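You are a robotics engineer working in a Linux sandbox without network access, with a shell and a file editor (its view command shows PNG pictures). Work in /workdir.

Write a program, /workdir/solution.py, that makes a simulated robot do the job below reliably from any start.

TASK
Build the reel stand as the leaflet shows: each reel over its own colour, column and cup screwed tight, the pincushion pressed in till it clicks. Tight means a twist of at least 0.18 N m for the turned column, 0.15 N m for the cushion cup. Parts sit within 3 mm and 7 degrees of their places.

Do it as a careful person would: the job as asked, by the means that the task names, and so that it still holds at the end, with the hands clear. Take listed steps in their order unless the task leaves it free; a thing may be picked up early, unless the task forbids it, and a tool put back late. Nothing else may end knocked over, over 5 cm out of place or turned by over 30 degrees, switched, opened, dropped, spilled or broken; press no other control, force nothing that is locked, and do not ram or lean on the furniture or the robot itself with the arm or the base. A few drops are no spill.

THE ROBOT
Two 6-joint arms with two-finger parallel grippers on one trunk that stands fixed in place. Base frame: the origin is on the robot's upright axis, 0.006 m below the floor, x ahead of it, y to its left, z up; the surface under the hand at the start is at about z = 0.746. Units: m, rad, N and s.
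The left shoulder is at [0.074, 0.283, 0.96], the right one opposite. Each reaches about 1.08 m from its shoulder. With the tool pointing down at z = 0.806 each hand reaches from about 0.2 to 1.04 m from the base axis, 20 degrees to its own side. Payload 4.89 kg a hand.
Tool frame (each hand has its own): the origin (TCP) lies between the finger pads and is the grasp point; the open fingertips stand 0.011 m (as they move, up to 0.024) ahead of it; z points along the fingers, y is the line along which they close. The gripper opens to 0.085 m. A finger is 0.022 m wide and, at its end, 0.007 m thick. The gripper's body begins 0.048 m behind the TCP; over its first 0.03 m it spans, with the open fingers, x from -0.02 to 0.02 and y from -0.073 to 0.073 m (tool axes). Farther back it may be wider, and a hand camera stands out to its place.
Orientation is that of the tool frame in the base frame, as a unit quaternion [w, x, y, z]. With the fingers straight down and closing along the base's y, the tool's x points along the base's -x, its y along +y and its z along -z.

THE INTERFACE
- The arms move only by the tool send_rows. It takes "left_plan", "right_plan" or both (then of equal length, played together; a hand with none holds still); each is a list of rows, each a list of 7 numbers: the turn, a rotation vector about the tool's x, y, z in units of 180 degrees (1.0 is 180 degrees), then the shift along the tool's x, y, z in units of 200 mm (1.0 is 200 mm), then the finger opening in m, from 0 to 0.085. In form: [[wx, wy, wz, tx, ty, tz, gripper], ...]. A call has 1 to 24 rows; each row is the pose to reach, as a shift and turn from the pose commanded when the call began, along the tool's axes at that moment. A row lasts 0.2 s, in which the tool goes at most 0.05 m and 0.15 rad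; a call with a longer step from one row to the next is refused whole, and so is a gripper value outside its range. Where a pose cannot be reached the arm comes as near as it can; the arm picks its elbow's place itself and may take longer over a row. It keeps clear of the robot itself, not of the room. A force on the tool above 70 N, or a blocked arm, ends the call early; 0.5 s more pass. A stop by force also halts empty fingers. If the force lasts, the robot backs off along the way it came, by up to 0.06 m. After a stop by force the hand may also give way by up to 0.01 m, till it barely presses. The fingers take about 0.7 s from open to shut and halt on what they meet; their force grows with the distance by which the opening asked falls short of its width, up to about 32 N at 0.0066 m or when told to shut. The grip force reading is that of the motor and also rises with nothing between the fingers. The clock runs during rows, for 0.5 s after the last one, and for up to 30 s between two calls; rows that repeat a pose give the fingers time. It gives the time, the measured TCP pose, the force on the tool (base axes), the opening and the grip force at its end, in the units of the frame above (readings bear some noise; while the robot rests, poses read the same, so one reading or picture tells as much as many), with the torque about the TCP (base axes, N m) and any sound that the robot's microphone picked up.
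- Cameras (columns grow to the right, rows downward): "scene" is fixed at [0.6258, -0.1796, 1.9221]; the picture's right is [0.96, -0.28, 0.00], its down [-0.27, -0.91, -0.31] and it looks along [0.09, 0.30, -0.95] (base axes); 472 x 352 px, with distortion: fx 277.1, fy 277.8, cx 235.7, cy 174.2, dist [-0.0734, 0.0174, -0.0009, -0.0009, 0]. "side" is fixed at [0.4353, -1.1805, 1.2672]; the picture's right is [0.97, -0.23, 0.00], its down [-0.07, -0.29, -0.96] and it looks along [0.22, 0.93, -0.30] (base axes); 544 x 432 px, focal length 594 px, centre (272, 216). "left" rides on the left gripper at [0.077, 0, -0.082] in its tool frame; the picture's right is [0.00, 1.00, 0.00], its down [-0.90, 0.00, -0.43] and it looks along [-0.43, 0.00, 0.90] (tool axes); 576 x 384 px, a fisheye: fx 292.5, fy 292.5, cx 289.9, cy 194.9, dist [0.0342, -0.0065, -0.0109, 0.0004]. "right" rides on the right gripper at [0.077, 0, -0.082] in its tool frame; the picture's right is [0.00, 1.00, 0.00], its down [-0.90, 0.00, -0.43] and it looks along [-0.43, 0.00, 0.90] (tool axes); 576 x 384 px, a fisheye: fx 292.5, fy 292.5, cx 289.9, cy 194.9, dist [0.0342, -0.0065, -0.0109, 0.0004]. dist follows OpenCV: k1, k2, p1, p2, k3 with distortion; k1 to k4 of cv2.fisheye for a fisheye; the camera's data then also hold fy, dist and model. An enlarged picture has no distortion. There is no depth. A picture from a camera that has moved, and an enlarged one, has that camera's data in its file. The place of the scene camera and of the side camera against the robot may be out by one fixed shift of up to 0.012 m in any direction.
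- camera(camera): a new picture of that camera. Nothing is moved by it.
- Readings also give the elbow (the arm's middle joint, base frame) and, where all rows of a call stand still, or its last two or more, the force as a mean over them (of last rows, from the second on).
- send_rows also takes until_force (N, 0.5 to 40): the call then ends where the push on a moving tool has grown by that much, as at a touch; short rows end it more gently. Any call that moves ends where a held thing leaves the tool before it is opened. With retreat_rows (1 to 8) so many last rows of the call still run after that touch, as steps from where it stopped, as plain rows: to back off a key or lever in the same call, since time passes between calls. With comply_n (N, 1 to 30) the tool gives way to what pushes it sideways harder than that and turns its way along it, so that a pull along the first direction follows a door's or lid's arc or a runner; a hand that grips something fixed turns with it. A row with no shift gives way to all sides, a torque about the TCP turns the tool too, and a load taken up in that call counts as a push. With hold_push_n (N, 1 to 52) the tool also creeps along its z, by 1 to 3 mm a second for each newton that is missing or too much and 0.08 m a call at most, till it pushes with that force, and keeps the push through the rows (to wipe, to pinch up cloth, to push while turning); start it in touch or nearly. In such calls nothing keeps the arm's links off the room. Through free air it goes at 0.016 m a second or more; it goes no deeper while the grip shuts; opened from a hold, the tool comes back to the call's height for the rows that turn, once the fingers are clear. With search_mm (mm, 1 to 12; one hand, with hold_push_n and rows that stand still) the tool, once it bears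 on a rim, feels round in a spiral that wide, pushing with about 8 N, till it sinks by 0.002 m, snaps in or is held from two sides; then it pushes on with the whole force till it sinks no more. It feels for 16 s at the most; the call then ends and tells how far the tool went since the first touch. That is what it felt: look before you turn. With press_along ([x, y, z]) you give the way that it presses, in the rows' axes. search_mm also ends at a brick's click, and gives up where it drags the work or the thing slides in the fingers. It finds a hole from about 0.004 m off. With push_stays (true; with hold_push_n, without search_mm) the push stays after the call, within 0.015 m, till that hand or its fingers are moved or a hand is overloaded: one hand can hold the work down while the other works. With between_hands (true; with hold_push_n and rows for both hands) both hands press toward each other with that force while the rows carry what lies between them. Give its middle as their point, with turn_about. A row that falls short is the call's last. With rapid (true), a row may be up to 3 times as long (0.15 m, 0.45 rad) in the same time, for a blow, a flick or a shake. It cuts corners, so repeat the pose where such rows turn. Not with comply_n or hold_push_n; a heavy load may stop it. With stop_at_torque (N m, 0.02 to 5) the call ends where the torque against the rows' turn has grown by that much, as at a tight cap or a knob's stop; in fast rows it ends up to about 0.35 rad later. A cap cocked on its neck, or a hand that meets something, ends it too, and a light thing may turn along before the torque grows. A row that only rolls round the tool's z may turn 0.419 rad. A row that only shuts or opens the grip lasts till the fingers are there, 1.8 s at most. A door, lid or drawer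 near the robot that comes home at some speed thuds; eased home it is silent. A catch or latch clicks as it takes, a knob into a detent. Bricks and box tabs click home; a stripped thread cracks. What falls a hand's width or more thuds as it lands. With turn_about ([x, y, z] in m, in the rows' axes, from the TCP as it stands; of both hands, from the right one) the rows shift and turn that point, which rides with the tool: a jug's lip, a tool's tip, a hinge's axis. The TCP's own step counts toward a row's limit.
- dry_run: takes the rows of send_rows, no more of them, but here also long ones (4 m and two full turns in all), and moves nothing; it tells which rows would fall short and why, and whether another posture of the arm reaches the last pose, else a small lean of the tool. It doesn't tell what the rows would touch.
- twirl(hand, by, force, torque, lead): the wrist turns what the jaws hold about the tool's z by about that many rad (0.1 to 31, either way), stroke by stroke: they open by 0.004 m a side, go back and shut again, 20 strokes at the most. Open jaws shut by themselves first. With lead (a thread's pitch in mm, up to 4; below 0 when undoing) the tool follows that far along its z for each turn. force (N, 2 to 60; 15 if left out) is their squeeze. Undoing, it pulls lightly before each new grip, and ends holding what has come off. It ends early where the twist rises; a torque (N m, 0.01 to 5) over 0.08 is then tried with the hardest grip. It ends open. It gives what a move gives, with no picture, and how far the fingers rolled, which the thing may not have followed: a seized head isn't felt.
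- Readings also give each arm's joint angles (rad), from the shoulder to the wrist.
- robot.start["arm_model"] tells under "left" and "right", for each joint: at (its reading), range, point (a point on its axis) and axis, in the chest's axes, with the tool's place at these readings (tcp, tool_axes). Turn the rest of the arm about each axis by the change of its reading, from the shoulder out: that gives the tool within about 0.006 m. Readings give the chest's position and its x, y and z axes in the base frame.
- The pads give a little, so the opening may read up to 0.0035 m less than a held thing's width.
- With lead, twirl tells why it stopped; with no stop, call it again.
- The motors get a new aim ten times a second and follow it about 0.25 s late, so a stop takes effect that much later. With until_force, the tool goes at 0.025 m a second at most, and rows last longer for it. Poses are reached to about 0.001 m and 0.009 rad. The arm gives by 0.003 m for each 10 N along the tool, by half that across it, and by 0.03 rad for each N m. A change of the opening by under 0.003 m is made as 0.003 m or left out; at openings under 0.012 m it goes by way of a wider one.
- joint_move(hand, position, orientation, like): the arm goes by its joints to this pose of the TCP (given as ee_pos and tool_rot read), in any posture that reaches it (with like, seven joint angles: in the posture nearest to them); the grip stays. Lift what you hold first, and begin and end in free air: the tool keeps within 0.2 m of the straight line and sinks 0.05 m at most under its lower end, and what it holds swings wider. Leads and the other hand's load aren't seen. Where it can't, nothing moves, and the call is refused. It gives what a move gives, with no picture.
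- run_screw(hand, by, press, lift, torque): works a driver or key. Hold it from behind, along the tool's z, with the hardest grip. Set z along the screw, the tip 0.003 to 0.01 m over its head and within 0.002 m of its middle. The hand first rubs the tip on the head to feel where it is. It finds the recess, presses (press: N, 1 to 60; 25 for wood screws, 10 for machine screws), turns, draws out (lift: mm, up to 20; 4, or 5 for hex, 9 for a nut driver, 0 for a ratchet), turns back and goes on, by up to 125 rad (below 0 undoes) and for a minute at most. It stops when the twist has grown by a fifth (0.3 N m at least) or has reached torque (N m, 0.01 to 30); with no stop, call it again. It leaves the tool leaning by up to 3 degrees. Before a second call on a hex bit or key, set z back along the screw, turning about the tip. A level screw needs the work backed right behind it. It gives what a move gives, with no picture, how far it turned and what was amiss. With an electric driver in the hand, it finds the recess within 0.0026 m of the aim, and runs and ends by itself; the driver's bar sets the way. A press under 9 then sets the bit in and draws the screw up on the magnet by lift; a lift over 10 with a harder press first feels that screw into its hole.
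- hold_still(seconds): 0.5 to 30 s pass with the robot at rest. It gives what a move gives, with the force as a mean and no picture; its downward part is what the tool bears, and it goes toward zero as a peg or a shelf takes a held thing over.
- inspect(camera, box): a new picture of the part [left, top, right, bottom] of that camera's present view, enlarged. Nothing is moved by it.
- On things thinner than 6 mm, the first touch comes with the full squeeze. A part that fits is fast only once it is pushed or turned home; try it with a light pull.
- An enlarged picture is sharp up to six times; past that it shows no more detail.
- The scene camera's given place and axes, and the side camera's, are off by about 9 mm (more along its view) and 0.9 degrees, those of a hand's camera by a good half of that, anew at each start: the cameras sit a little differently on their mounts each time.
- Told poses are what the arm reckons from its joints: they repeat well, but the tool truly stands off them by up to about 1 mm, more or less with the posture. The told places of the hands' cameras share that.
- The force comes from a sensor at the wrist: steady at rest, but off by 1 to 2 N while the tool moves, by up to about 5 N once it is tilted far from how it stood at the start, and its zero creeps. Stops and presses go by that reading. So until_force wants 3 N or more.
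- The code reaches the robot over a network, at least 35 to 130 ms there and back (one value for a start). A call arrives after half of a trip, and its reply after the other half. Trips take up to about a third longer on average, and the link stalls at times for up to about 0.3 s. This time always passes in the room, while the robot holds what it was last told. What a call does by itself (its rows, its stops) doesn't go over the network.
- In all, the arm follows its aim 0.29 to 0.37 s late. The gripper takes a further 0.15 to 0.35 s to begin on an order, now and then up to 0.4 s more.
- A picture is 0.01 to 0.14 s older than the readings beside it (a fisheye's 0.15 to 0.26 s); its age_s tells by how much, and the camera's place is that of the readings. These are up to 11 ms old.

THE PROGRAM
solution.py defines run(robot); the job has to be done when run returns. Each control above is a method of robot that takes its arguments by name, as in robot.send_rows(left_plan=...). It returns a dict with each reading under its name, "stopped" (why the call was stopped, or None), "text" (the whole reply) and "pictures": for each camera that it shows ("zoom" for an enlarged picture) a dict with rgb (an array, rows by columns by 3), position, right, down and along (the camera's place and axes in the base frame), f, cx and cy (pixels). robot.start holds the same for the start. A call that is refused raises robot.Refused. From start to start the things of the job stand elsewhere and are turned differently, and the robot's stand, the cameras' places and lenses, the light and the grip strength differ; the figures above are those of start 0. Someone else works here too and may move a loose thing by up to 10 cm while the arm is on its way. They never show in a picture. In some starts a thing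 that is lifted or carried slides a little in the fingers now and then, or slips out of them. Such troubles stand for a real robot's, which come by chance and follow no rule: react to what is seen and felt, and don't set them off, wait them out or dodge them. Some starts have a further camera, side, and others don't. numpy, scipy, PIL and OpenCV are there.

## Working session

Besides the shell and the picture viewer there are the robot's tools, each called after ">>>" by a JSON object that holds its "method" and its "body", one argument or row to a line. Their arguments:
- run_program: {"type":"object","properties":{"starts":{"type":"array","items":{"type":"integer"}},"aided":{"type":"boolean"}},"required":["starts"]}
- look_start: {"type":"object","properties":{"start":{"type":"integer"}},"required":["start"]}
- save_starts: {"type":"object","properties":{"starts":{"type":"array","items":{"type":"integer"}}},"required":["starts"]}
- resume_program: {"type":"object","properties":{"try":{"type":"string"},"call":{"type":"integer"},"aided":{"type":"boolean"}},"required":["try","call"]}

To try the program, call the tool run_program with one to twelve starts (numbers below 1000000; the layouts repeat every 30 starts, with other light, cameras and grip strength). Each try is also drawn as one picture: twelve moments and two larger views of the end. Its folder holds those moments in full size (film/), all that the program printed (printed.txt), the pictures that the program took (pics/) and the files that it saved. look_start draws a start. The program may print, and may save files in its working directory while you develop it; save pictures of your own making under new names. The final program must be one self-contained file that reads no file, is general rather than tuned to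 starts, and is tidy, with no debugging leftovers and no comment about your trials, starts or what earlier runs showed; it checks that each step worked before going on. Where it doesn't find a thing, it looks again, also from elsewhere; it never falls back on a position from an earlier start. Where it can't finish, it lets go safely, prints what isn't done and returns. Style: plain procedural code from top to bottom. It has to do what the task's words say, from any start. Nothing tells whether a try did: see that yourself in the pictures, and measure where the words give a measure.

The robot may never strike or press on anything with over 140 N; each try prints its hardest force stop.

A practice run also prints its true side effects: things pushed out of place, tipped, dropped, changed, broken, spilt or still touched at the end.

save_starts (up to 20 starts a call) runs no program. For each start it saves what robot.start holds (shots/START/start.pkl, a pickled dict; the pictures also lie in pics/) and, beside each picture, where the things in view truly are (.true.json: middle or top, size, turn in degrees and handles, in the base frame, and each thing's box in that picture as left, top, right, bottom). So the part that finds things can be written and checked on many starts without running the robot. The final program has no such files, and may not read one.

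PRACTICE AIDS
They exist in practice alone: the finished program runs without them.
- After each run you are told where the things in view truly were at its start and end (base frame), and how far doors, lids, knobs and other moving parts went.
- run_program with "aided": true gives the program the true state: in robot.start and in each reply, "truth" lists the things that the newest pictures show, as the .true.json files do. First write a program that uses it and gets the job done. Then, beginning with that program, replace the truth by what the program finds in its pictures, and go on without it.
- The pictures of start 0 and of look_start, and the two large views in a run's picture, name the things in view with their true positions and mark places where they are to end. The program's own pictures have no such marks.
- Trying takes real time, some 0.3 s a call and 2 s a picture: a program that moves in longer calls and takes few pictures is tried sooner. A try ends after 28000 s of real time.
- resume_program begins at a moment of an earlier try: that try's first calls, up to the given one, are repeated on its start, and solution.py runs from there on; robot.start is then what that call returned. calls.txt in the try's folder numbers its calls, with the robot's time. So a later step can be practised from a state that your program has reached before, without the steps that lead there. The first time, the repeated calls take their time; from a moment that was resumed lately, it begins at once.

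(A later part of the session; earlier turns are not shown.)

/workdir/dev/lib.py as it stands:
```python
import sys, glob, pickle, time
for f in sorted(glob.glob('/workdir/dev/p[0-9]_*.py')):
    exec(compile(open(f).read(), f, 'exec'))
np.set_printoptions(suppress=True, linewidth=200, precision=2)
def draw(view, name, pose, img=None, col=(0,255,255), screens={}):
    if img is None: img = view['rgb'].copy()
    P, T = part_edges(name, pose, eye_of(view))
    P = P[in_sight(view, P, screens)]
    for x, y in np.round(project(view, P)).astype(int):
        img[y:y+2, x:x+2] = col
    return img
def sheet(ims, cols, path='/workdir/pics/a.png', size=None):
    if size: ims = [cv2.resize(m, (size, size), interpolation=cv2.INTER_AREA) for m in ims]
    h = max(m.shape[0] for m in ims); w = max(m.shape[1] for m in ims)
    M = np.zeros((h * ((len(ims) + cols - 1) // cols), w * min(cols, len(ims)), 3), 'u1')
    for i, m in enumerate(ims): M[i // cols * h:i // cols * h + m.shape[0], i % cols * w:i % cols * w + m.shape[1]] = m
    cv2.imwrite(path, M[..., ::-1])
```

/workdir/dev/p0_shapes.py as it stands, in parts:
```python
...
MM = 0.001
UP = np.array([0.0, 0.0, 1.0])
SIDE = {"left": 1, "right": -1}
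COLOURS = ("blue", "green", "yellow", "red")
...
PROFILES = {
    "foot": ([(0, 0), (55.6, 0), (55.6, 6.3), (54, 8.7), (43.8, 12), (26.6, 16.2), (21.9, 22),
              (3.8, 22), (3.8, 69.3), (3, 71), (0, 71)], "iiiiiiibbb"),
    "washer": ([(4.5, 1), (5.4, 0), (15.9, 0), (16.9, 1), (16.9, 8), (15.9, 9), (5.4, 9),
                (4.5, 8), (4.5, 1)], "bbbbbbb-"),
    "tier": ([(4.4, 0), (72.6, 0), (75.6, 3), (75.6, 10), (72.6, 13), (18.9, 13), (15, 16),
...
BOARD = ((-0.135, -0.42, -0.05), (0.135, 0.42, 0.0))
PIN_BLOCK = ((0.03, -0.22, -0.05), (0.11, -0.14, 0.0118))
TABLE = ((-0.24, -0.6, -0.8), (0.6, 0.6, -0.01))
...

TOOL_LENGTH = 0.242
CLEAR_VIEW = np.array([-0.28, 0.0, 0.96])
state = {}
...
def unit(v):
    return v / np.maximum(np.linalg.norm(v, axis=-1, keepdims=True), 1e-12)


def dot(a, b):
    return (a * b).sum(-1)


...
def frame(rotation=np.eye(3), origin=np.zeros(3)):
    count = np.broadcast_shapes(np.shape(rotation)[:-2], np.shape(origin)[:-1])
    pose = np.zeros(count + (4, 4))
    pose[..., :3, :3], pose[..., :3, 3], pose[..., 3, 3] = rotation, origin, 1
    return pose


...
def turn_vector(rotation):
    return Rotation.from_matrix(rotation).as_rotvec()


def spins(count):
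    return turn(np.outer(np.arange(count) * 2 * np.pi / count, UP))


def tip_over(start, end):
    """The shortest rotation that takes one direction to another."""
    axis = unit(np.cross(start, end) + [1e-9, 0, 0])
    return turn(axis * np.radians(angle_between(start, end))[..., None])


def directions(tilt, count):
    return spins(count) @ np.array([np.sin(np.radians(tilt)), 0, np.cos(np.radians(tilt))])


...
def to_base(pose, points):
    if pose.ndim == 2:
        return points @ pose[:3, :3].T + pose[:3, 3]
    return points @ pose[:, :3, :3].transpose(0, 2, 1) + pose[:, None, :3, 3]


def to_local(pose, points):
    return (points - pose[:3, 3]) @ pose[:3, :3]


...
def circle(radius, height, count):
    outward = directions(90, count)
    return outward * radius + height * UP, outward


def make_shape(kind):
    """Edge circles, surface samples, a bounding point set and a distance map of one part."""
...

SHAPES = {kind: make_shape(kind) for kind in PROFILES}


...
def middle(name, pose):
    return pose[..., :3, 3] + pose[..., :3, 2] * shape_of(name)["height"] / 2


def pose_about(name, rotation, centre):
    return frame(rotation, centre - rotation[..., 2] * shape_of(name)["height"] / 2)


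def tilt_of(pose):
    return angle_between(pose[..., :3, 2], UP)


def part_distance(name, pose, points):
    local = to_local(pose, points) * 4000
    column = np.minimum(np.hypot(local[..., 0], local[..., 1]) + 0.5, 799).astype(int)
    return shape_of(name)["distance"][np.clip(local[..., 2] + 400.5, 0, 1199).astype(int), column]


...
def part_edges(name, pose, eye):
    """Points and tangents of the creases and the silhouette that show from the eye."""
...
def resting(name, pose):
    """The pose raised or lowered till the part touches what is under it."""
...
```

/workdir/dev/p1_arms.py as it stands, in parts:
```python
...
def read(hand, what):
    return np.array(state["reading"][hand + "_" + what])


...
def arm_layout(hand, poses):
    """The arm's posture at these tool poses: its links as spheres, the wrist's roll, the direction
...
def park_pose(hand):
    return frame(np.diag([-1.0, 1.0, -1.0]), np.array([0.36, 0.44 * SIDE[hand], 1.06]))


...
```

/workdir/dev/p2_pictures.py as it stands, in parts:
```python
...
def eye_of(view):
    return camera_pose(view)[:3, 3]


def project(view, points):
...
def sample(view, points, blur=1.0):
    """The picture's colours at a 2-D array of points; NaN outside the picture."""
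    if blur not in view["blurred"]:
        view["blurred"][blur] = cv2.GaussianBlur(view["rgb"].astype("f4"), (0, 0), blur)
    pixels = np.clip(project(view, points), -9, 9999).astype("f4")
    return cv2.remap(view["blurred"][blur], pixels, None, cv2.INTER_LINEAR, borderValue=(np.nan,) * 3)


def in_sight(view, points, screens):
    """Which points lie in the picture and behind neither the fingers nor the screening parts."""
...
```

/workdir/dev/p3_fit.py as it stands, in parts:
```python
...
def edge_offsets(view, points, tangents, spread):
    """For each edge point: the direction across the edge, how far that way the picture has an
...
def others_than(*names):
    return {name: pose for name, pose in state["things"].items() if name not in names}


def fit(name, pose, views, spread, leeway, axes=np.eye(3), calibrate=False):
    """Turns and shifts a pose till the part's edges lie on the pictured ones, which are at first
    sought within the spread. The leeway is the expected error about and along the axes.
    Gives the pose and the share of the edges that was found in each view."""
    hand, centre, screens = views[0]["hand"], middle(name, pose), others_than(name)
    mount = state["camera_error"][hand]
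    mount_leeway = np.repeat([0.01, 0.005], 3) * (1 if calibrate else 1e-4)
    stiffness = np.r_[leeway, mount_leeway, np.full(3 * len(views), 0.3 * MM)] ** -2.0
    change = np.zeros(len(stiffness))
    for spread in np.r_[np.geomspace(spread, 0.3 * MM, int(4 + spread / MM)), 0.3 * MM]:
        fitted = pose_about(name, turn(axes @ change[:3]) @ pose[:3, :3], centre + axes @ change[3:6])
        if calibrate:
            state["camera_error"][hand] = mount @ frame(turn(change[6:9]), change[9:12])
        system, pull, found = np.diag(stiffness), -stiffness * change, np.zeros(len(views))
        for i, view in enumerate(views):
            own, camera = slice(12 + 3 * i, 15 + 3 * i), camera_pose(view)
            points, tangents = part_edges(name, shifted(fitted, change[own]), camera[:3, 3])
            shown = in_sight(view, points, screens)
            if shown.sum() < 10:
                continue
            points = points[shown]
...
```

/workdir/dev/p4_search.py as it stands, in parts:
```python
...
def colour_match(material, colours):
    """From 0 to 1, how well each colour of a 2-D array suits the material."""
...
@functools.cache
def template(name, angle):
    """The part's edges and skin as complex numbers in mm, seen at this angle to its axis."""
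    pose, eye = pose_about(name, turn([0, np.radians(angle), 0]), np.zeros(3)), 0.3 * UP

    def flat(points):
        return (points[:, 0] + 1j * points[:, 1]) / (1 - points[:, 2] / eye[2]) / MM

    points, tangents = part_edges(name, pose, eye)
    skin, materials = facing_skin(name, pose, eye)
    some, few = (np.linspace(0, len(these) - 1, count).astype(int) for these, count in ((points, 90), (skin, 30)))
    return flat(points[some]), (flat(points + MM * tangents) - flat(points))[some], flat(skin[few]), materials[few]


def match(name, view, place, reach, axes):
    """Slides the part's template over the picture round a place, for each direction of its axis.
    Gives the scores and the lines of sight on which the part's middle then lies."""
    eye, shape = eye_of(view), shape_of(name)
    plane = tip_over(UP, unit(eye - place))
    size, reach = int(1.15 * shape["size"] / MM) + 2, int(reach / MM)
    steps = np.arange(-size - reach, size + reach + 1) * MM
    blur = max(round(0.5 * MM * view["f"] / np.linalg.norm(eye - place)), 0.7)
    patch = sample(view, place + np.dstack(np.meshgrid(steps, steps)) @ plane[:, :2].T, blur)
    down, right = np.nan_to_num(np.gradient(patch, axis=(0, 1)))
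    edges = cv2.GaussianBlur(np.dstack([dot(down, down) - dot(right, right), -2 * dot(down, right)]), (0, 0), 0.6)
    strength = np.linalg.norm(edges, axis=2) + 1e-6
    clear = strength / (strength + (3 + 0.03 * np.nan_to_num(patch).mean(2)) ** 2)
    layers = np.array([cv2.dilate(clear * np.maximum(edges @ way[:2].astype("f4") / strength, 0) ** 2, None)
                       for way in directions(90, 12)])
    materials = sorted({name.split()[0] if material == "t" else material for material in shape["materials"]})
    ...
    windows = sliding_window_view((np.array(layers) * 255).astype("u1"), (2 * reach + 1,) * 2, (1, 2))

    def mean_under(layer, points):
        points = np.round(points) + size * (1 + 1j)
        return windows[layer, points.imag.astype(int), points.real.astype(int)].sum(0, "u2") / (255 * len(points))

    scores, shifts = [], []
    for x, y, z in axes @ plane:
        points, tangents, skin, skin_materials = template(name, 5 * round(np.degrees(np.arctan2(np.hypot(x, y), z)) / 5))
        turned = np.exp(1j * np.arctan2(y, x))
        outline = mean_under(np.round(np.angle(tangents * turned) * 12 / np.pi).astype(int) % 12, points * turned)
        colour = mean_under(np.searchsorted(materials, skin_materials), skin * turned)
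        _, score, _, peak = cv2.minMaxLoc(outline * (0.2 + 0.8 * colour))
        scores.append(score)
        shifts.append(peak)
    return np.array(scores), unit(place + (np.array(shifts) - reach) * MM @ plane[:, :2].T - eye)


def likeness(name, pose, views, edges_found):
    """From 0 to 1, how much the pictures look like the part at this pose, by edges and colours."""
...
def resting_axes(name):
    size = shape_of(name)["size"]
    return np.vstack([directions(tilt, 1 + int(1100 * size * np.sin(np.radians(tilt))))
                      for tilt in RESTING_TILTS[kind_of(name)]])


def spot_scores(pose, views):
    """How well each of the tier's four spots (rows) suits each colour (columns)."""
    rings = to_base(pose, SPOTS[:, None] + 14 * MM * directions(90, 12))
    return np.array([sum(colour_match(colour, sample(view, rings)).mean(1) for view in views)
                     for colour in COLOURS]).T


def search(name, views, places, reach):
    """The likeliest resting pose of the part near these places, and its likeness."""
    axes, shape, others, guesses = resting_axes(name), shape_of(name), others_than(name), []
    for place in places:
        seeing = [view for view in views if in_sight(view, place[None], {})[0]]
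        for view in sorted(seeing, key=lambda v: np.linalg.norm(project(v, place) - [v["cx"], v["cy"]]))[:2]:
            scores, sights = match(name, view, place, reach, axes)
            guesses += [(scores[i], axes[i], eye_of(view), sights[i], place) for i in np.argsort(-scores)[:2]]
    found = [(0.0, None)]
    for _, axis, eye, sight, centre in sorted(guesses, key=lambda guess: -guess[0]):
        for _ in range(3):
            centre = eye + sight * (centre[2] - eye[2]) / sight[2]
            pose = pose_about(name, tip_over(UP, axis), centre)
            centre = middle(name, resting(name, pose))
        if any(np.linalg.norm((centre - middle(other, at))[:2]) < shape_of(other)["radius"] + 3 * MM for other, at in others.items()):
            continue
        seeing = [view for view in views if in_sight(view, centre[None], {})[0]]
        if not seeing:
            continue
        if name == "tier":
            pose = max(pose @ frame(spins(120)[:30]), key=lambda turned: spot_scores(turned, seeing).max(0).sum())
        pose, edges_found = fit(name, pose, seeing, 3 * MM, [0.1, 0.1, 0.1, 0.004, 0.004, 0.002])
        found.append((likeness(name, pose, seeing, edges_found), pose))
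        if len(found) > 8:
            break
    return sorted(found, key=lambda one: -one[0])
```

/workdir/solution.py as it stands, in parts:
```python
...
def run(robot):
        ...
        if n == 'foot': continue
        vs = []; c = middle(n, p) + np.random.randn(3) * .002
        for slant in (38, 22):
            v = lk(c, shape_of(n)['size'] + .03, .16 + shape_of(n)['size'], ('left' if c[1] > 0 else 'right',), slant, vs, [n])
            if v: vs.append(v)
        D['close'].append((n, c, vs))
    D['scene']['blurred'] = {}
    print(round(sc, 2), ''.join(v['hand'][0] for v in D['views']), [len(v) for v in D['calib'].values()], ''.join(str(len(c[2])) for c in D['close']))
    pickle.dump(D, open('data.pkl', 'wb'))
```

View /workdir/runs/015_start139/film.png

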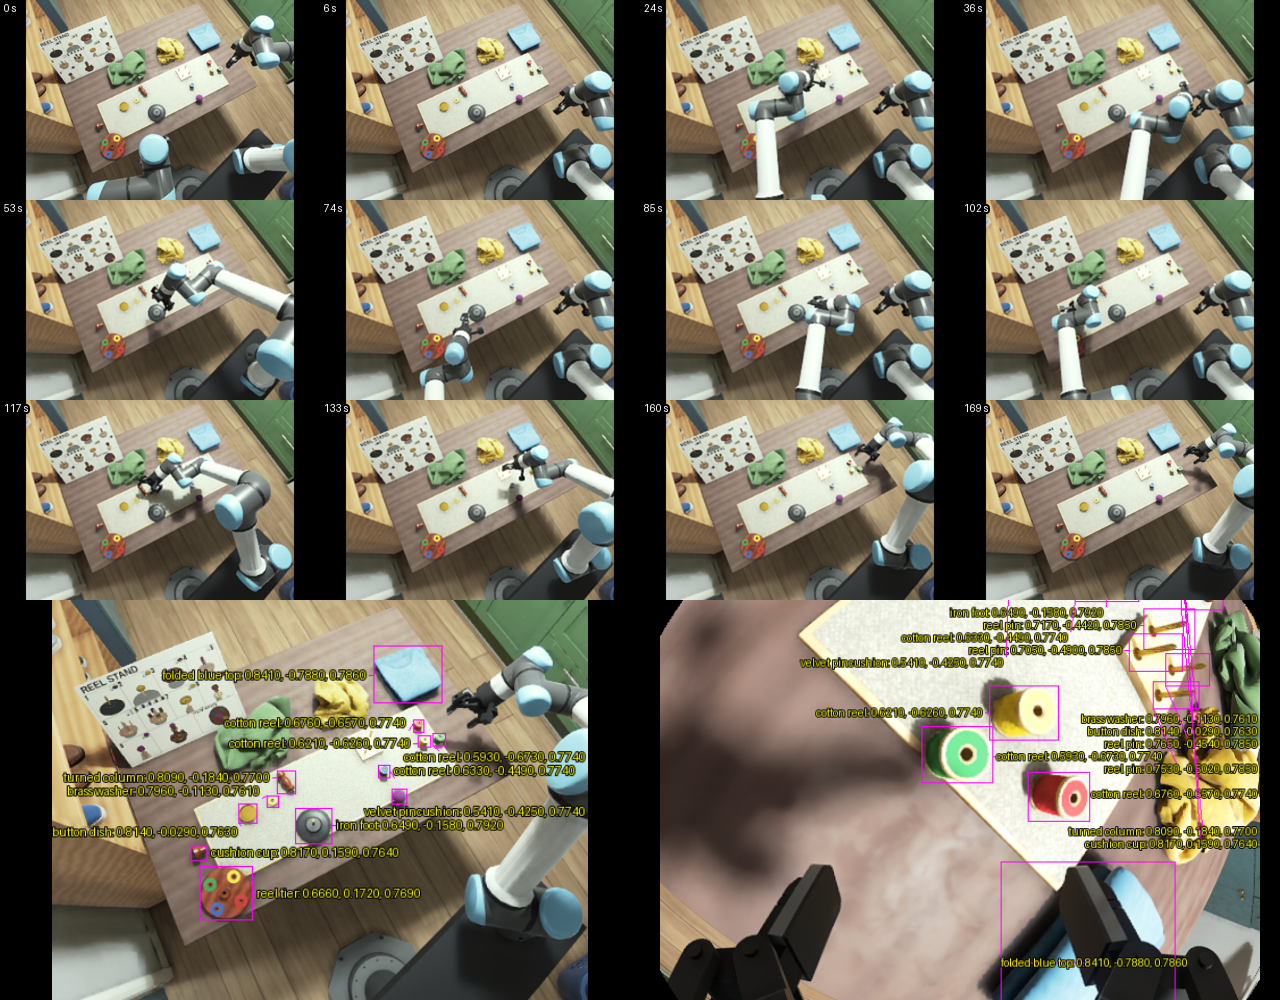

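```bash
cd /workdir && python3 - <<'EOF'
s=open('dev/p3_fit.py').read()
s=s.replace('''def fit(name, pose, views, spread, leeway, axes=np.eye(3), calibrate=False):
    """Turns and shifts a pose till the part's edges lie on the pictured ones, which are at first
    sought within the spread. The leeway is the expected error about and along the axes.
    Gives the pose and the share of the edges that was found in each view."""''','''def fit(name, pose, views, leeway, reach=0, spread=3 * MM, axes=np.eye(3), calibrate=False):
    """Turns and shifts a pose till the part's edges lie on the pictured ones. The part as a whole
    is at first sought within the reach, then its edges within the spread. The leeway is the expected
    error about and along the axes. Gives the pose and the share of the edges found in each view."""''')
s=s.replace('''    change = np.zeros(len(stiffness))
''','''    change = np.zeros(len(stiffness))
    for i, view in enumerate(views if reach else ()):
        sight, offset = match(name, view, centre, reach, pose[None, :3, 2])[1][0], eye_of(view) - centre
        change[12 + 3 * i:15 + 3 * i] = offset - sight * dot(offset, sight)
''')
open('dev/p3_fit.py','w').write(s)
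s=open('dev/p4_search.py').read()
s=s[:s.index('def search(')]+'''def sightings(name, views, places, reach):
    """Resting poses at which the part's template suits one of the pictures, the best first."""
    axes, guesses = resting_axes(name), []
    for place in places:
        for view in showing(views, place)[:2]:
            scores, sights = match(name, view, place, reach, axes)
            best = {np.argmax(scores * (axes[:, 2] == level)) for level in set(axes[:, 2])}
            guesses += [(scores[i], axes[i], eye_of(view), sights[i], place) for i in best]
    for _, axis, eye, sight, centre in sorted(guesses, key=lambda guess: -guess[0]):
        for _ in range(3):
            pose = pose_about(name, tip_over(UP, axis), eye + sight * (centre[2] - eye[2]) / sight[2])
            centre = middle(name, resting(name, pose))
        line = centre + np.outer(np.linspace(-0.02, 0.02, 21), sight)
        if all(part_distance(*other, line).min() > 2 * MM for other in others_than(name).items()):
            yield pose


def showing(views, point):
    """The views that show the point, those with it near their middle first."""
    return sorted((view for view in views if in_sight(view, point[None], {})[0]),
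                  key=lambda view: np.linalg.norm(project(view, point) - np.array(view["rgb"].shape[1::-1]) / 2))


def search(name, views, places, reach):
    """The likeness and the pose of what looks most like the part near these places."""
    found = [(0.0, None)]
    for _, pose in zip(range(12), sightings(name, views, places, reach)):
        seeing = showing(views, middle(name, pose))[:3]
        if name == "tier":
            pose = max(pose @ frame(spins(120)[:30]), key=lambda turned: spot_scores(turned, seeing).max(0).sum())
        for slide in (0, 0.02)[:len(seeing)]:
            fitted, edges_found = fit(name, pose, seeing, LOOSE, slide)
            found.append((likeness(name, fitted, seeing, edges_found), fitted))
    state['dbg'] = sorted(found, key=lambda one: -one[0])
    return max(found, key=lambda one: one[0])


'''
s=s.replace('''    return np.array([sum(colour_match(colour, sample(view, rings)).mean(1) for view in views)
                     for colour in COLOURS]).T''','''    return np.array([sum((colour_match(colour, sample(view, rings)).mean(1) for view in views), np.zeros(4))
                     for colour in COLOURS]).T''')
open('dev/p4_search.py','w').write(s)
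s=open('dev/p0_shapes.py').read()
s=s.replace('''TOOL_LENGTH =''','''LOOSE = (0.1, 0.1, 0.1, 0.01, 0.01, 0.004)
TOOL_LENGTH =''',1)
open('dev/p0_shapes.py','w').write(s)
EOF
cat > /tmp/t5.py <<'EOF'
exec(open('/workdir/dev/lib.py').read())
a=arm_layout('left',park_pose('left')[None])[0][0]; print(a)
for f in sorted(glob.glob('/workdir/runs/015_*/data.pkl')):
    D=pickle.load(open(f,'rb')); state.update(things={},camera_error={h:np.eye(4) for h in SIDE},board=D['board'])
    places=to_base(D['board'],np.array([(x,y,.015) for x in np.arange(-.2,.21,.08) for y in np.arange(-.52,.53,.08)]))
    t0=time.time(); n='foot'; t=[o for o in D['truth'] if o['name'].endswith(n)][0]
    R=sorted((search(n,[v],places,.045) for v in D['views']),key=lambda r:-r[0])
    print(f.split('/')[3],round(time.time()-t0,1),[(round(float(s),2),round(np.linalg.norm(middle(n,p)-t['centre'])*1e3),round(tilt_of(p))) for s,p in R[:6]],t['tilt'])
    pose=R[0][1]
    for h,vs in D['calib'].items():
        t0=time.time()
        s,pose=max((search(n,[v],[middle(n,pose)],.03) for v in vs[:2]),key=lambda r:r[0])
        pose,q=fit(n,pose,vs,(.1,.1,.1,.02,.02,.02),.03,calibrate=True)
        m=state['camera_error'][h]
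        print('   ',h,round(s,2),(middle(n,pose)-t['centre'])*1e3,round(tilt_of(pose),1),q,np.degrees(turn_vector(m[:3,:3])),m[:3,3]*1e3,round(time.time()-t0,1))
    pickle.dump((state['camera_error'],pose),open(f.replace('data.pkl','cal.pkl'),'wb'))
EOF
python3 /tmp/t5.py
```

```text
[[ 0.36  0.44  1.3   0.07]
 [ 0.27  0.39  1.3   0.06]
 [ 0.21  0.5   1.3   0.06]
 [-0.06  0.2   1.32  0.08]
 [ 0.14  0.46  1.31  0.05]
 [ 0.07  0.42  1.31  0.05]
 [ 0.01  0.39  1.31  0.05]
 [-0.06  0.35  1.32  0.05]
 [-0.13  0.31  1.32  0.07]]
015_start120 8.6 [(0.54, 11, 0), (0.46, 3, 5), (0.1, 164, 11), (0.09, 337, 9), (0.08, 191, 8), (0.07, 423, 9)] 0
    left 0.66 [-0.5  -0.61  0.29] 0.1 [0.74 0.74 0.68 0.6  0.63] [ 0.12 -0.02 -0.11] [ 1.3  -6.71  7.29] 0.8
    right 0.68 [-0.23 -0.98  0.16] 0.0 [0.76 0.61 0.78 0.73 0.65] [-0.25  0.15 -0.6 ] [9.14 2.34 0.04] 0.8
015_start122 9.0 [(0.69, 7, 1), (0.63, 7, 1), (0.15, 428, 13), (0.13, 440, 11), (0.09, 398, 10), (0.08, 395, 10)] 0
    left 0.64 [-0.02 -1.02  0.02] 0.2 [0.71 0.63 0.58 0.57 0.66] [ 0.4   0.04 -0.17] [-2.14 -2.86 -1.53] 0.7
    right 0.69 [0.51 0.42 0.14] 0.2 [0.6  0.7  0.67 0.56 0.67] [ 0.62 -0.41 -0.31] [ 1.08  1.56 -0.86] 0.8
015_start123 8.9 [(0.71, 10, 10), (0.68, 9, 10), (0.14, 549, 14), (0.13, 317, 10), (0.11, 309, 1), (0.08, 156, 13)] 10
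    left 0.7 [ 0.22 -0.27  0.44] 9.7 [0.73 0.65 0.72 0.62 0.56] [ 0.09 -0.21 -0.07] [-0.04 -0.09  7.91] 0.8
    right 0.59 [ 0.47 -0.02  0.51] 9.7 [0.53 0.64 0.7  0.71 0.51] [-0.3  -0.11  0.49] [ 4.71 -1.02 -2.11] 0.8
015_start125 8.5 [(0.64, 9, 1), (0.19, 13, 2), (0.12, 283, 1), (0.11, 286, 8), (0.08, 469, 11), (0.07, 397, 12)] 0
    left 0.64 [ 0.16 -0.31  0.31] 0.1 [0.72 0.72 0.73 0.62 0.63] [-0.05  0.39  0.37] [ 4.21 -0.12 -8.24] 0.8
    right 0.4 [-0.2  -0.52 -0.8 ] 0.1 [0.61 0.71 0.7  0.72 0.52] [0.1  0.38 0.19] [  1.13  -0.3  -12.7 ] 0.7
015_start126 8.7 [(0.67, 10, 0), (0.42, 3, 3), (0.15, 31, 12), (0.11, 281, 10), (0.1, 372, 12), (0.08, 348, 3)] 0
    left 0.62 [-0.69  0.31 -0.6 ] 0.2 [0.65 0.74 0.68 0.65 0.73] [-0.13 -0.18  0.23] [ 3.07 -4.19  7.9 ] 0.8
    right 0.63 [-0.84  0.36 -0.77] 0.2 [0.66 0.71 0.7  0.76 0.64] [ 0.2   0.17 -0.49] [ 4.74 -3.23  9.35] 0.8
015_start129 8.4 [(0.74, 12, 0), (0.71, 9, 3), (0.15, 432, 8), (0.14, 159, 11), (0.12, 216, 1), (0.1, 396, 9)] 0
    left 0.7 [-0.07  0.42  0.12] 0.1 [0.73 0.69 0.72 0.64 0.69] [ 0.06 -0.08  0.4 ] [ 4.1  -3.84  8.3 ] 0.8
    right 0.52 [-0.23  0.63 -0.82] 0.1 [0.6  0.64 0.73 0.68 0.56] [0.01 0.38 0.18] [-6.56  3.47 -7.82] 0.8
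015_start133 9.2 [(0.69, 2, 0), (0.65, 5, 1), (0.16, 349, 8), (0.14, 257, 9), (0.11, 305, 11), (0.11, 340, 11)] 0
    left 0.65 [-0.2  -0.06  0.11] 0.1 [0.74 0.67 0.63 0.6  0.7 ] [-0.62 -0.31 -0.04] [ 0.32 -3.12 -4.92] 0.7
    right 0.63 [-0.07  0.19  0.03] 0.0 [0.65 0.71 0.7  0.51 0.75] [ 0.52  0.12 -0.35] [-3.23  4.27 -0.91] 0.8
015_start135 8.2 [(0.68, 15, 1), (0.62, 15, 0), (0.4, 16, 1), (0.13, 190, 10), (0.12, 36, 10), (0.09, 341, 9)] 0
    left 0.68 [0.07 0.28 0.21] 0.1 [0.74 0.79 0.73 0.66 0.73] [-0.16 -0.06 -0.25] [-2.4  -1.06 12.55] 0.8
    right 0.65 [ 0.4  -0.23  0.02] 0.0 [0.67 0.79 0.63 0.77 0.63] [-0.23  0.17  0.08] [-2.07 -0.04  3.08] 0.8
015_start139 8.8 [(0.67, 5, 0), (0.65, 3, 1), (0.19, 274, 12), (0.16, 365, 2), (0.15, 254, 1), (0.15, 369, 7)] 0
    right 0.6 [ 1.04 -0.96  0.28] 0.1 [0.62 0.73 0.71 0.74 0.55] [ 0.31  0.14 -0.1 ] [ 3.61 -0.54  8.98] 0.7
    left 0.65 [ 0.52  0.3  -0.31] 0.1 [0.71 0.75 0.66 0.6  0.7 ] [-0.45  0.06 -0.21] [ 1.95 -5.22 -3.98] 0.8
015_start143 8.7 [(0.53, 16, 2), (0.11, 335, 10), (0.1, 244, 8), (0.08, 346, 9), (0.07, 83, 10), (0.06, 369, 10)] 0
    left 0.58 [-0.01  0.72  0.1 ] 0.1 [0.66 0.75 0.7  0.67 0.75] [-0.35 -0.25 -0.36] [-4.73 -2.74 12.05] 0.8
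    right 0.51 [-0.69  1.37 -0.8 ] 0.1 [0.7  0.74 0.76 0.66 0.73] [-0.23  0.22 -0.1 ] [-1.12  1.98 -1.54] 0.8
015_start146 9.0 [(0.71, 8, 1), (0.65, 9, 0), (0.1, 267, 10), (0.1, 281, 2), (0.08, 300, 10), (0.08, 400, 11)] 0
    left 0.67 [ 0.26  1.22 -2.05] 0.4 [0.68 0.65 0.38 0.25 0.55] [0.45 0.23 0.27] [1.77 3.49 9.38] 0.8
    right 0.63 [0.07 0.8  0.39] 0.0 [0.63 0.71 0.66 0.73 0.56] [ 0.11 -0.11 -0.6 ] [-3.29 -0.45  7.85] 0.8
015_start149 8.6 [(0.71, 13, 10), (0.51, 13, 12), (0.18, 334, 11), (0.14, 362, 10), (0.12, 353, 9), (0.09, 398, 11)] 10
    left 0.62 [0.46 0.62 0.13] 9.5 [0.53 0.65 0.72 0.54 0.53] [ 0.35 -0.25 -0.01] [-1.43 -0.05 11.24] 0.8
    right 0.61 [-0.06  0.64 -0.  ] 9.5 [0.58 0.66 0.72 0.74 0.57] [ 0.12  0.15 -0.21] [-0.91 -1.29  0.99] 0.8
```

```bash
cd /workdir && cat > /tmp/t3.py <<'EOF'
exec(open('/workdir/dev/lib.py').read())
ims=[]
for r,kind,c in ((146,'reel',(.71,-.555)),(122,'reel',(.932,-.136)),(129,'reel',(.962,.048)),(125,'reel',(.946,-.276)),(149,'column',(.82,.2)),(146,'cup',(.71,.37))):
    D=pickle.load(open(f'/workdir/runs/015_start{r}/data.pkl','rb'))
    k=min((k for k in D['close'] if k[0].endswith(kind)),key=lambda k:np.linalg.norm(k[1][:2]-c))
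    ims+=[v['rgb'] for v in k[2]]
sheet(ims,4,size=340)
EOF
python3 /tmp/t3.py
```

```text
(no output)
```

View /workdir/pics/a.png

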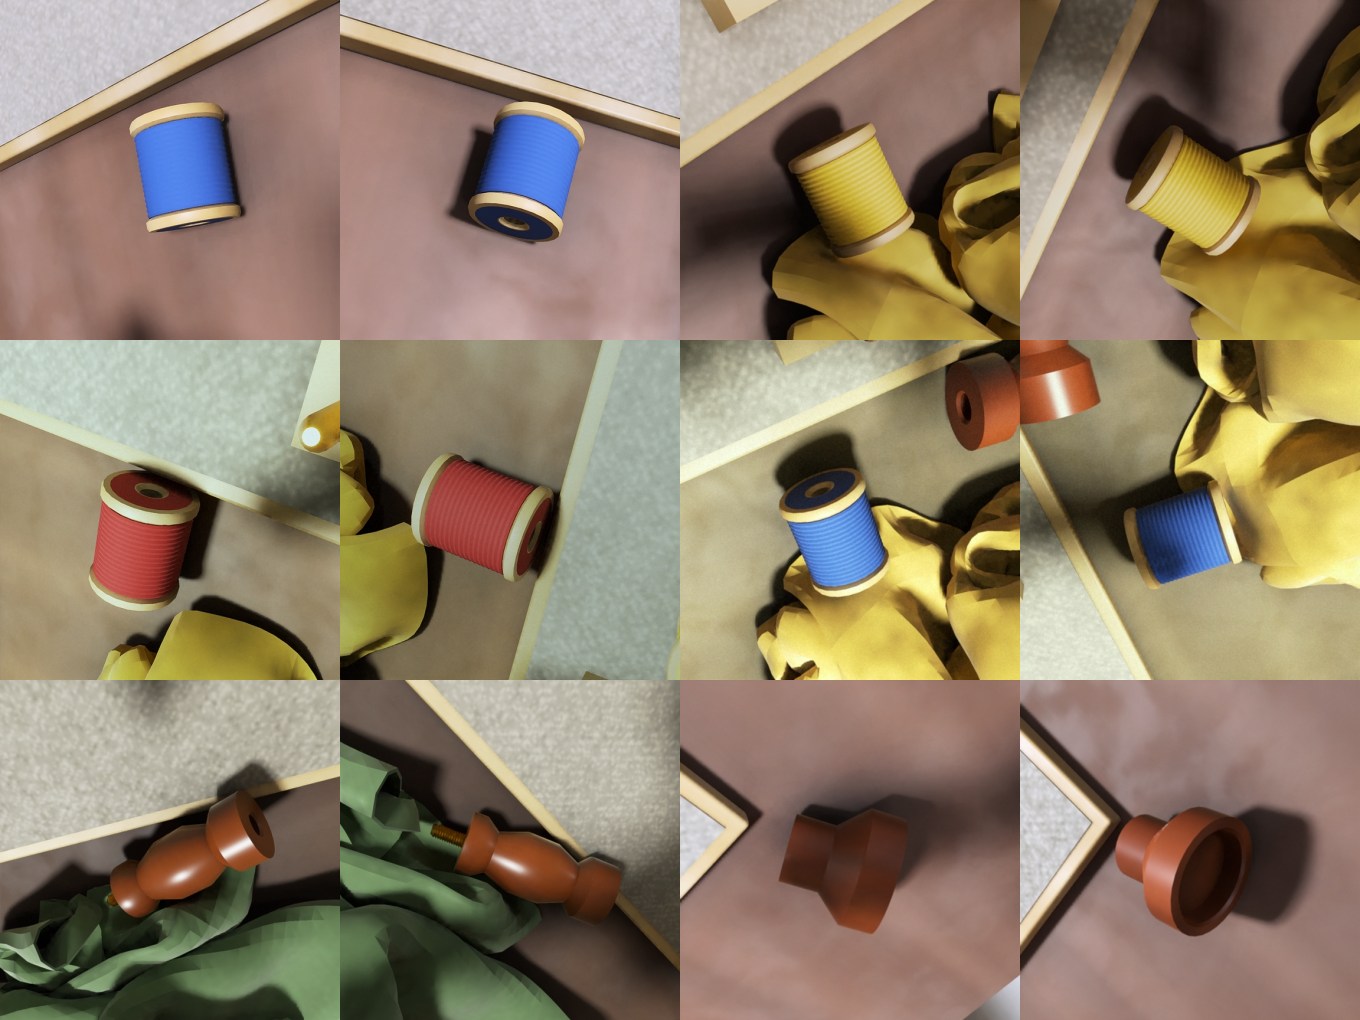

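```bash
cd /workdir && python3 - <<'EOF'
s=open('dev/p0_shapes.py').read()
s=s.replace('''SHAPES = {kind: make_shape(kind) for kind in PROFILES}
''','''def make_board_shape():
    """The level edges of the board, of its wooden rim and of the pin block."""
    rims = []
    for (low, high), inset, height, on_top in ((BOARD, 0, 0, True), (BOARD, RIM, 0, True),
                                               (BOARD, 0, TABLE[1][2], False),
                                               (PIN_BLOCK, 0, PIN_BLOCK[1][2], True), (PIN_BLOCK, 0, 0, False)):
        centre, half = np.add(low, high) / 2 * [1, 1, 0] + height * UP, np.subtract(high, low) / 2 - inset
        for out in directions(90, 4):
            along = np.cross(UP, out)
            for step in np.arange(3 * MM - abs(along @ half), abs(along @ half), 5 * MM):
                rims.append([*(centre + out * half + along * step), *along, *(UP if on_top else out), *out, 1])
    no_faces = np.zeros((0, 2))
    return {"rims": np.array(rims), "profile": no_faces, "faces": no_faces, "normals": no_faces, "height": 0}


SHAPES = {kind: make_shape(kind) for kind in PROFILES} | {"board": make_board_shape()}
''').replace("PIN_BLOCK = (","RIM = 0.004\nPIN_BLOCK = (",1)
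open('dev/p0_shapes.py','w').write(s)
s=open('dev/p4_search.py').read()
s=s.replace('def template(name, angle):','def template(name, angle, distance):').replace('np.zeros(3)), 0.3 * UP','np.zeros(3)), distance * UP')
s=s.replace('''        points, tangents, skin, skin_materials = template(name, 5 * round(np.degrees(np.arctan2(np.hypot(x, y), z)) / 5))
''','''        angle = 5 * round(np.degrees(np.arctan2(np.hypot(x, y), z)) / 5)
        points, tangents, skin, skin_materials = template(name, angle, max(round(distance, 1), 0.1))
''').replace('''    plane = tip_over(UP, unit(eye - place))
''','''    plane, distance = tip_over(UP, unit(eye - place)), np.linalg.norm(eye - place)
''').replace('view["f"] / np.linalg.norm(eye - place))','view["f"] / distance)')
open('dev/p4_search.py','w').write(s)
EOF
cat > /tmp/t6.py <<'EOF'
exec(open('/workdir/dev/lib.py').read())
acc={}
for f in sorted(glob.glob('/workdir/runs/015_*/data.pkl')):
    D=pickle.load(open(f,'rb')); ce,foot=pickle.load(open(f.replace('data.pkl','cal.pkl'),'rb'))
    state.update(things={},camera_error=ce,board=D['board'])
    for h,vs in D['calib'].items():
        foot,q=fit('foot',foot,vs,(.1,.1,.1,.02,.02,.02),.012,calibrate=True)
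        if q.min()<.5: print(h,q)
    t0=time.time()
    b=D['board'].copy(); b[2,3]=foot[2,3]
    b,q=fit('board',b,D['views'],(1e-4,1e-4,.05,.03,.03,.005),spread=.02)
    t=[o for o in D['truth'] if o['name'].endswith('board')]
    pins=np.array([o['centre'] for o in D['truth'] if o['name'].endswith(' pin')])
    print(f.split('/')[3],round(time.time()-t0,1),(b-D['board'])[:3,3]*1e3,(b[:3,3]-t[0]['centre'])*1e3 if t else None,to_local(b,pins).mean(0)*1e3,q.mean().round(2))
    pickle.dump((ce,foot,b),open(f.replace('data.pkl','cal2.pkl'),'wb'))
    for v in D['views']:
        P,T=part_edges('board',b,eye_of(v)); ok=in_sight(v,P,{}); P,T=P[ok],T[ok]
        m,o,w=edge_offsets(v,P,T,.001); L=to_local(b,P)
        for l,mm,oo,ww,tt in zip(L,m,o,w,T):
            out=np.cross(tt,UP); ol=np.round(out@b[:3,:3])
            if ww>.3: acc.setdefault((round(l[2]*1e3),round(l@ol*1e3),tuple(ol[:2].astype(int).tolist())),[]).append(oo*np.sign(mm@out))
for k in sorted(acc): print(k,len(acc[k]),np.percentile(acc[k],[25,50,75])*1e3)
EOF
python3 /tmp/t6.py
```

```text
015_start120 1.0 [-14.36  -3.61  14.9 ] [-5.51  3.89  6.9 ] [  74.88 -184.7    20.1 ] 0.57
015_start122 0.9 [-17.52   8.62   9.89] [-2.18 -0.62  4.89] [  72.02 -179.53   23.11] 0.49
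015_start123 1.0 [14.66 -9.67  2.85] [-2.85  1.69  1.85] [  73.28 -181.71   26.15] 0.56
015_start125 0.9 [-3.54 10.02  2.14] [-4.41  3.8   8.14] [  74.22 -183.96   19.86] 0.61
015_start126 1.0 [9.86 1.86 5.5 ] [-4.91  1.5   4.5 ] [  73.42 -183.41   23.5 ] 0.54
015_start129 0.9 [10.02 32.62  4.17] [-4.78  2.22  5.17] [  74.56 -182.7    22.82] 0.71
015_start133 0.9 [-14.24  -2.42   0.29] [ 1.65  0.19 -2.71] [  68.74 -180.7    30.72] 0.59
015_start135 0.9 [ 6.65  7.25 -2.6 ] [-1.76  0.95  0.4 ] [  71.34 -181.03   27.61] 0.51
015_start139 0.9 [  8.24 -10.04   6.19] [-2.43  0.7   0.19] [  71.98 -180.69   26.81] 0.48
015_start143 0.9 [-7.24 16.85 -4.09] [-5.57  0.65  5.91] [  74.48 -183.46   22.09] 0.5
015_start146 1.0 [ 1.12 -8.64 -8.51] [-1.95  0.87  0.49] [  72.27 -180.53   26.51] 0.57
015_start149 0.9 [22.73 16.27 -6.3 ] [ -1.46 -13.13  -4.3 ] [  68.06 -166.91   32.3 ] 0.43
(-10, 135, (-1, 0)) 2445 [-0.43  0.38  0.99]
(-10, 420, (0, 1)) 158 [-0.58  0.37  0.59]
(0, -140, (0, 1)) 470 [-0.56 -0.11  0.42]
(0, -30, (-1, 0)) 363 [-0.92 -0.12  0.41]
(0, 131, (-1, 0)) 1577 [-0.43  0.33  1.04]
(0, 131, (1, 0)) 2302 [-0.69 -0.4   0.02]
(0, 135, (-1, 0)) 2399 [-0.67 -0.28  0.54]
(0, 135, (1, 0)) 3716 [-0.36  0.22  0.57]
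(0, 220, (0, -1)) 4 [0.57 0.58 0.59]
(0, 416, (0, -1)) 952 [-0.69 -0.28  0.31]
(0, 416, (0, 1)) 518 [-0.41 -0.06  0.34]
(0, 420, (0, -1)) 1019 [-0.47  0.06  0.56]
(0, 420, (0, 1)) 715 [-0.57 -0.26  0.14]
(12, -140, (0, 1)) 442 [-0.36  0.26  0.7 ]
(12, -30, (-1, 0)) 584 [-0.43 -0.16  0.48]
(12, 110, (1, 0)) 194 [-0.24  0.44  0.85]
(12, 220, (0, -1)) 238 [-0.29  0.23  0.84]
```

```bash
cd /workdir && cat > /tmp/t7.py <<'EOF'
exec(open('/workdir/dev/lib.py').read())
import matplotlib; matplotlib.use('Agg'); import matplotlib.pyplot as plt
fig,ax=plt.subplots(2,2,figsize=(12,8))
for f in sorted(glob.glob('/workdir/runs/015_*/data.pkl')):
    D=pickle.load(open(f,'rb')); ce,foot,b=pickle.load(open(f.replace('data.pkl','cal2.pkl'),'rb'))
    state.update(things={},camera_error=ce,board=D['board'])
    t=[o for o in D['truth'] if o['name'].endswith('board')][0]
    z=to_base(foot,SHAPES['foot']['hull'])[:,2].min()+.01 if tilt_of(foot)>3 else foot[2,3]
    b=frame(b[:3,:3],np.r_[t['centre'][:2],z])
    for v in D['views']+sum(D['calib'].values(),[])+sum((c[2] for c in D['close']),[]):
        for a,(out,half,ln) in zip(ax.ravel(),(((-1,0,0),.135,.4),((1,0,0),.135,.4),((0,1,0),.42,.12),((0,-1,0),.42,.12))):
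            out=np.array(out); al=np.cross(UP,out); s=np.arange(-.014,.014,.0002)
            for c in np.arange(-ln,ln,.04):
                P=to_base(b,(out*half+al*np.arange(c,c+.02,.002)[:,None])[:,None]+s[:,None]*out)
                if not in_sight(v,P[:,70],{}).all(): continue
                I=sample(v,P,1).mean(0); g=np.linalg.norm(I[4:]-I[:-4],axis=1); k=np.where((g[1:-1]>g[:-2])&(g[1:-1]>g[2:])&(g[1:-1]>9))[0]
                e=to_local(b,eye_of(v))-to_local(b,P[5,70]); a.scatter([e@out/e[2]]*len(k),s[k+3]*1e3,s=2,c='k',alpha=.4)
                a.set_title(str(out)); a.grid(True)
plt.tight_layout(); plt.savefig('/workdir/pics/a.png',dpi=80)
EOF
python3 /tmp/t7.py
```

```text
Traceback (most recent call last):
  File "/tmp/t7.py", line 2, in <module>
    import matplotlib; matplotlib.use('Agg'); import matplotlib.pyplot as plt
    ^^^^^^^^^^^^^^^^^
ModuleNotFoundError: No module named 'matplotlib'
```

View /workdir/pics/a.png

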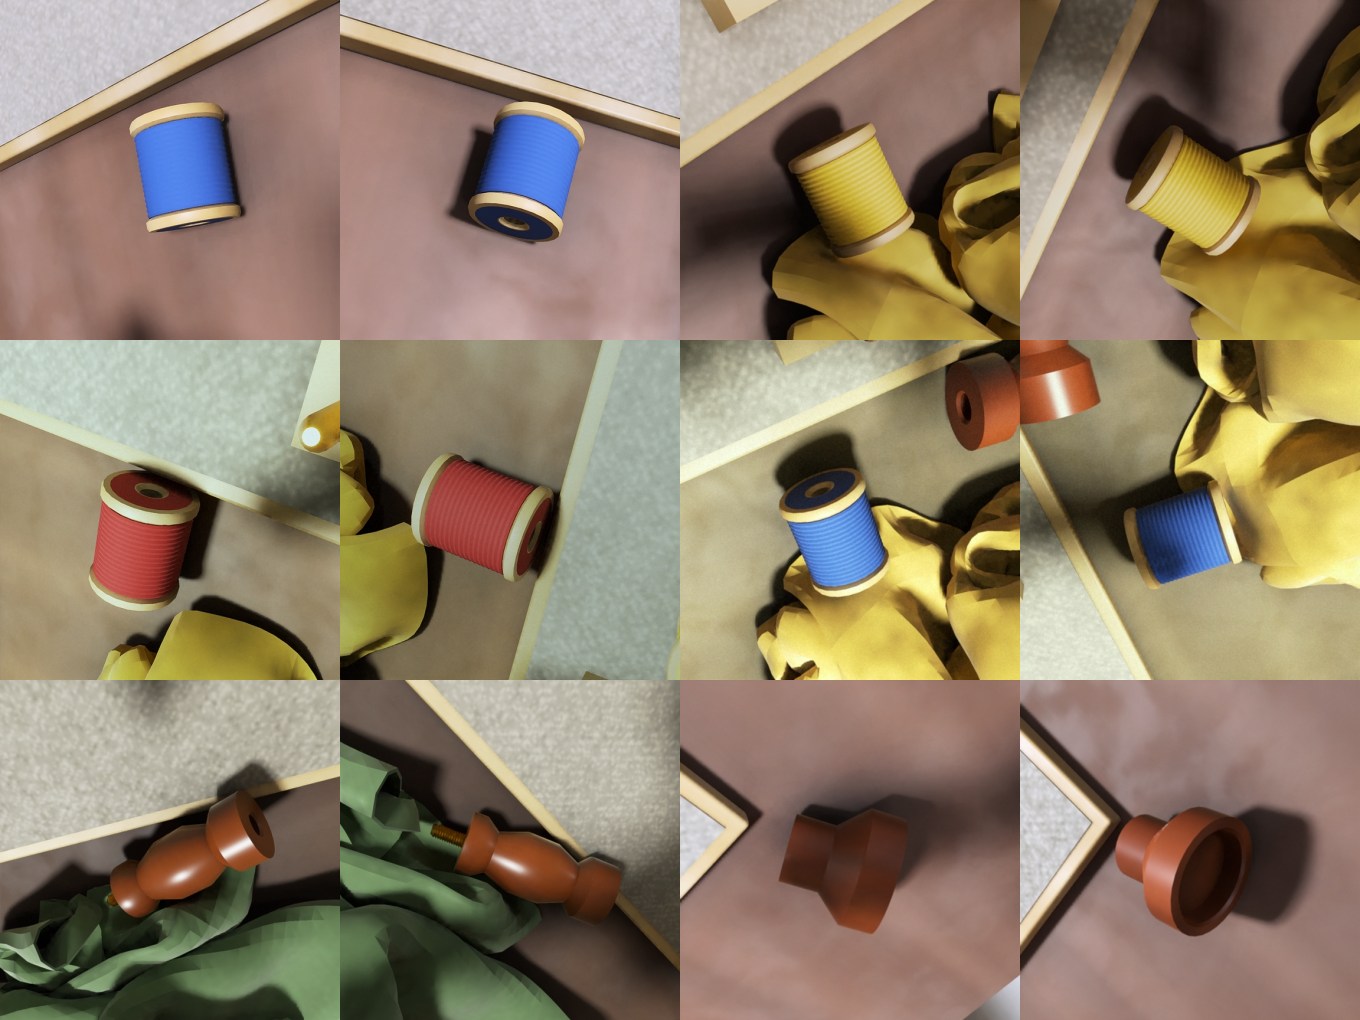

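```bash
cd /workdir && python3 - <<'EOF'
s=open('/tmp/t7.py').read()
s=s.replace("import matplotlib; matplotlib.use('Agg'); import matplotlib.pyplot as plt\nfig,ax=plt.subplots(2,2,figsize=(12,8))","ax=np.full((4,281,401,3),255,'u1'); ax[:,::20]=220; ax[:,:,::100]=220; ax[:,140]=(255,0,0)")
s=s.replace("ax.ravel()","ax").replace("a.scatter([e@out/e[2]]*len(k),s[k+3]*1e3,s=2,c='k',alpha=.4)","[cv2.circle(a,(int(200+200*(e@out/e[2])),int(140-s[j+3]*1e4)),1,(0,0,0),-1) for j in k]").replace("                a.set_title(str(out)); a.grid(True)\n","").replace("plt.tight_layout(); plt.savefig('/workdir/pics/a.png',dpi=80)","sheet(list(ax),2)")
open('/tmp/t7.py','w').write(s)
EOF
python3 /tmp/t7.py && echo ok
```

```text
ok
```

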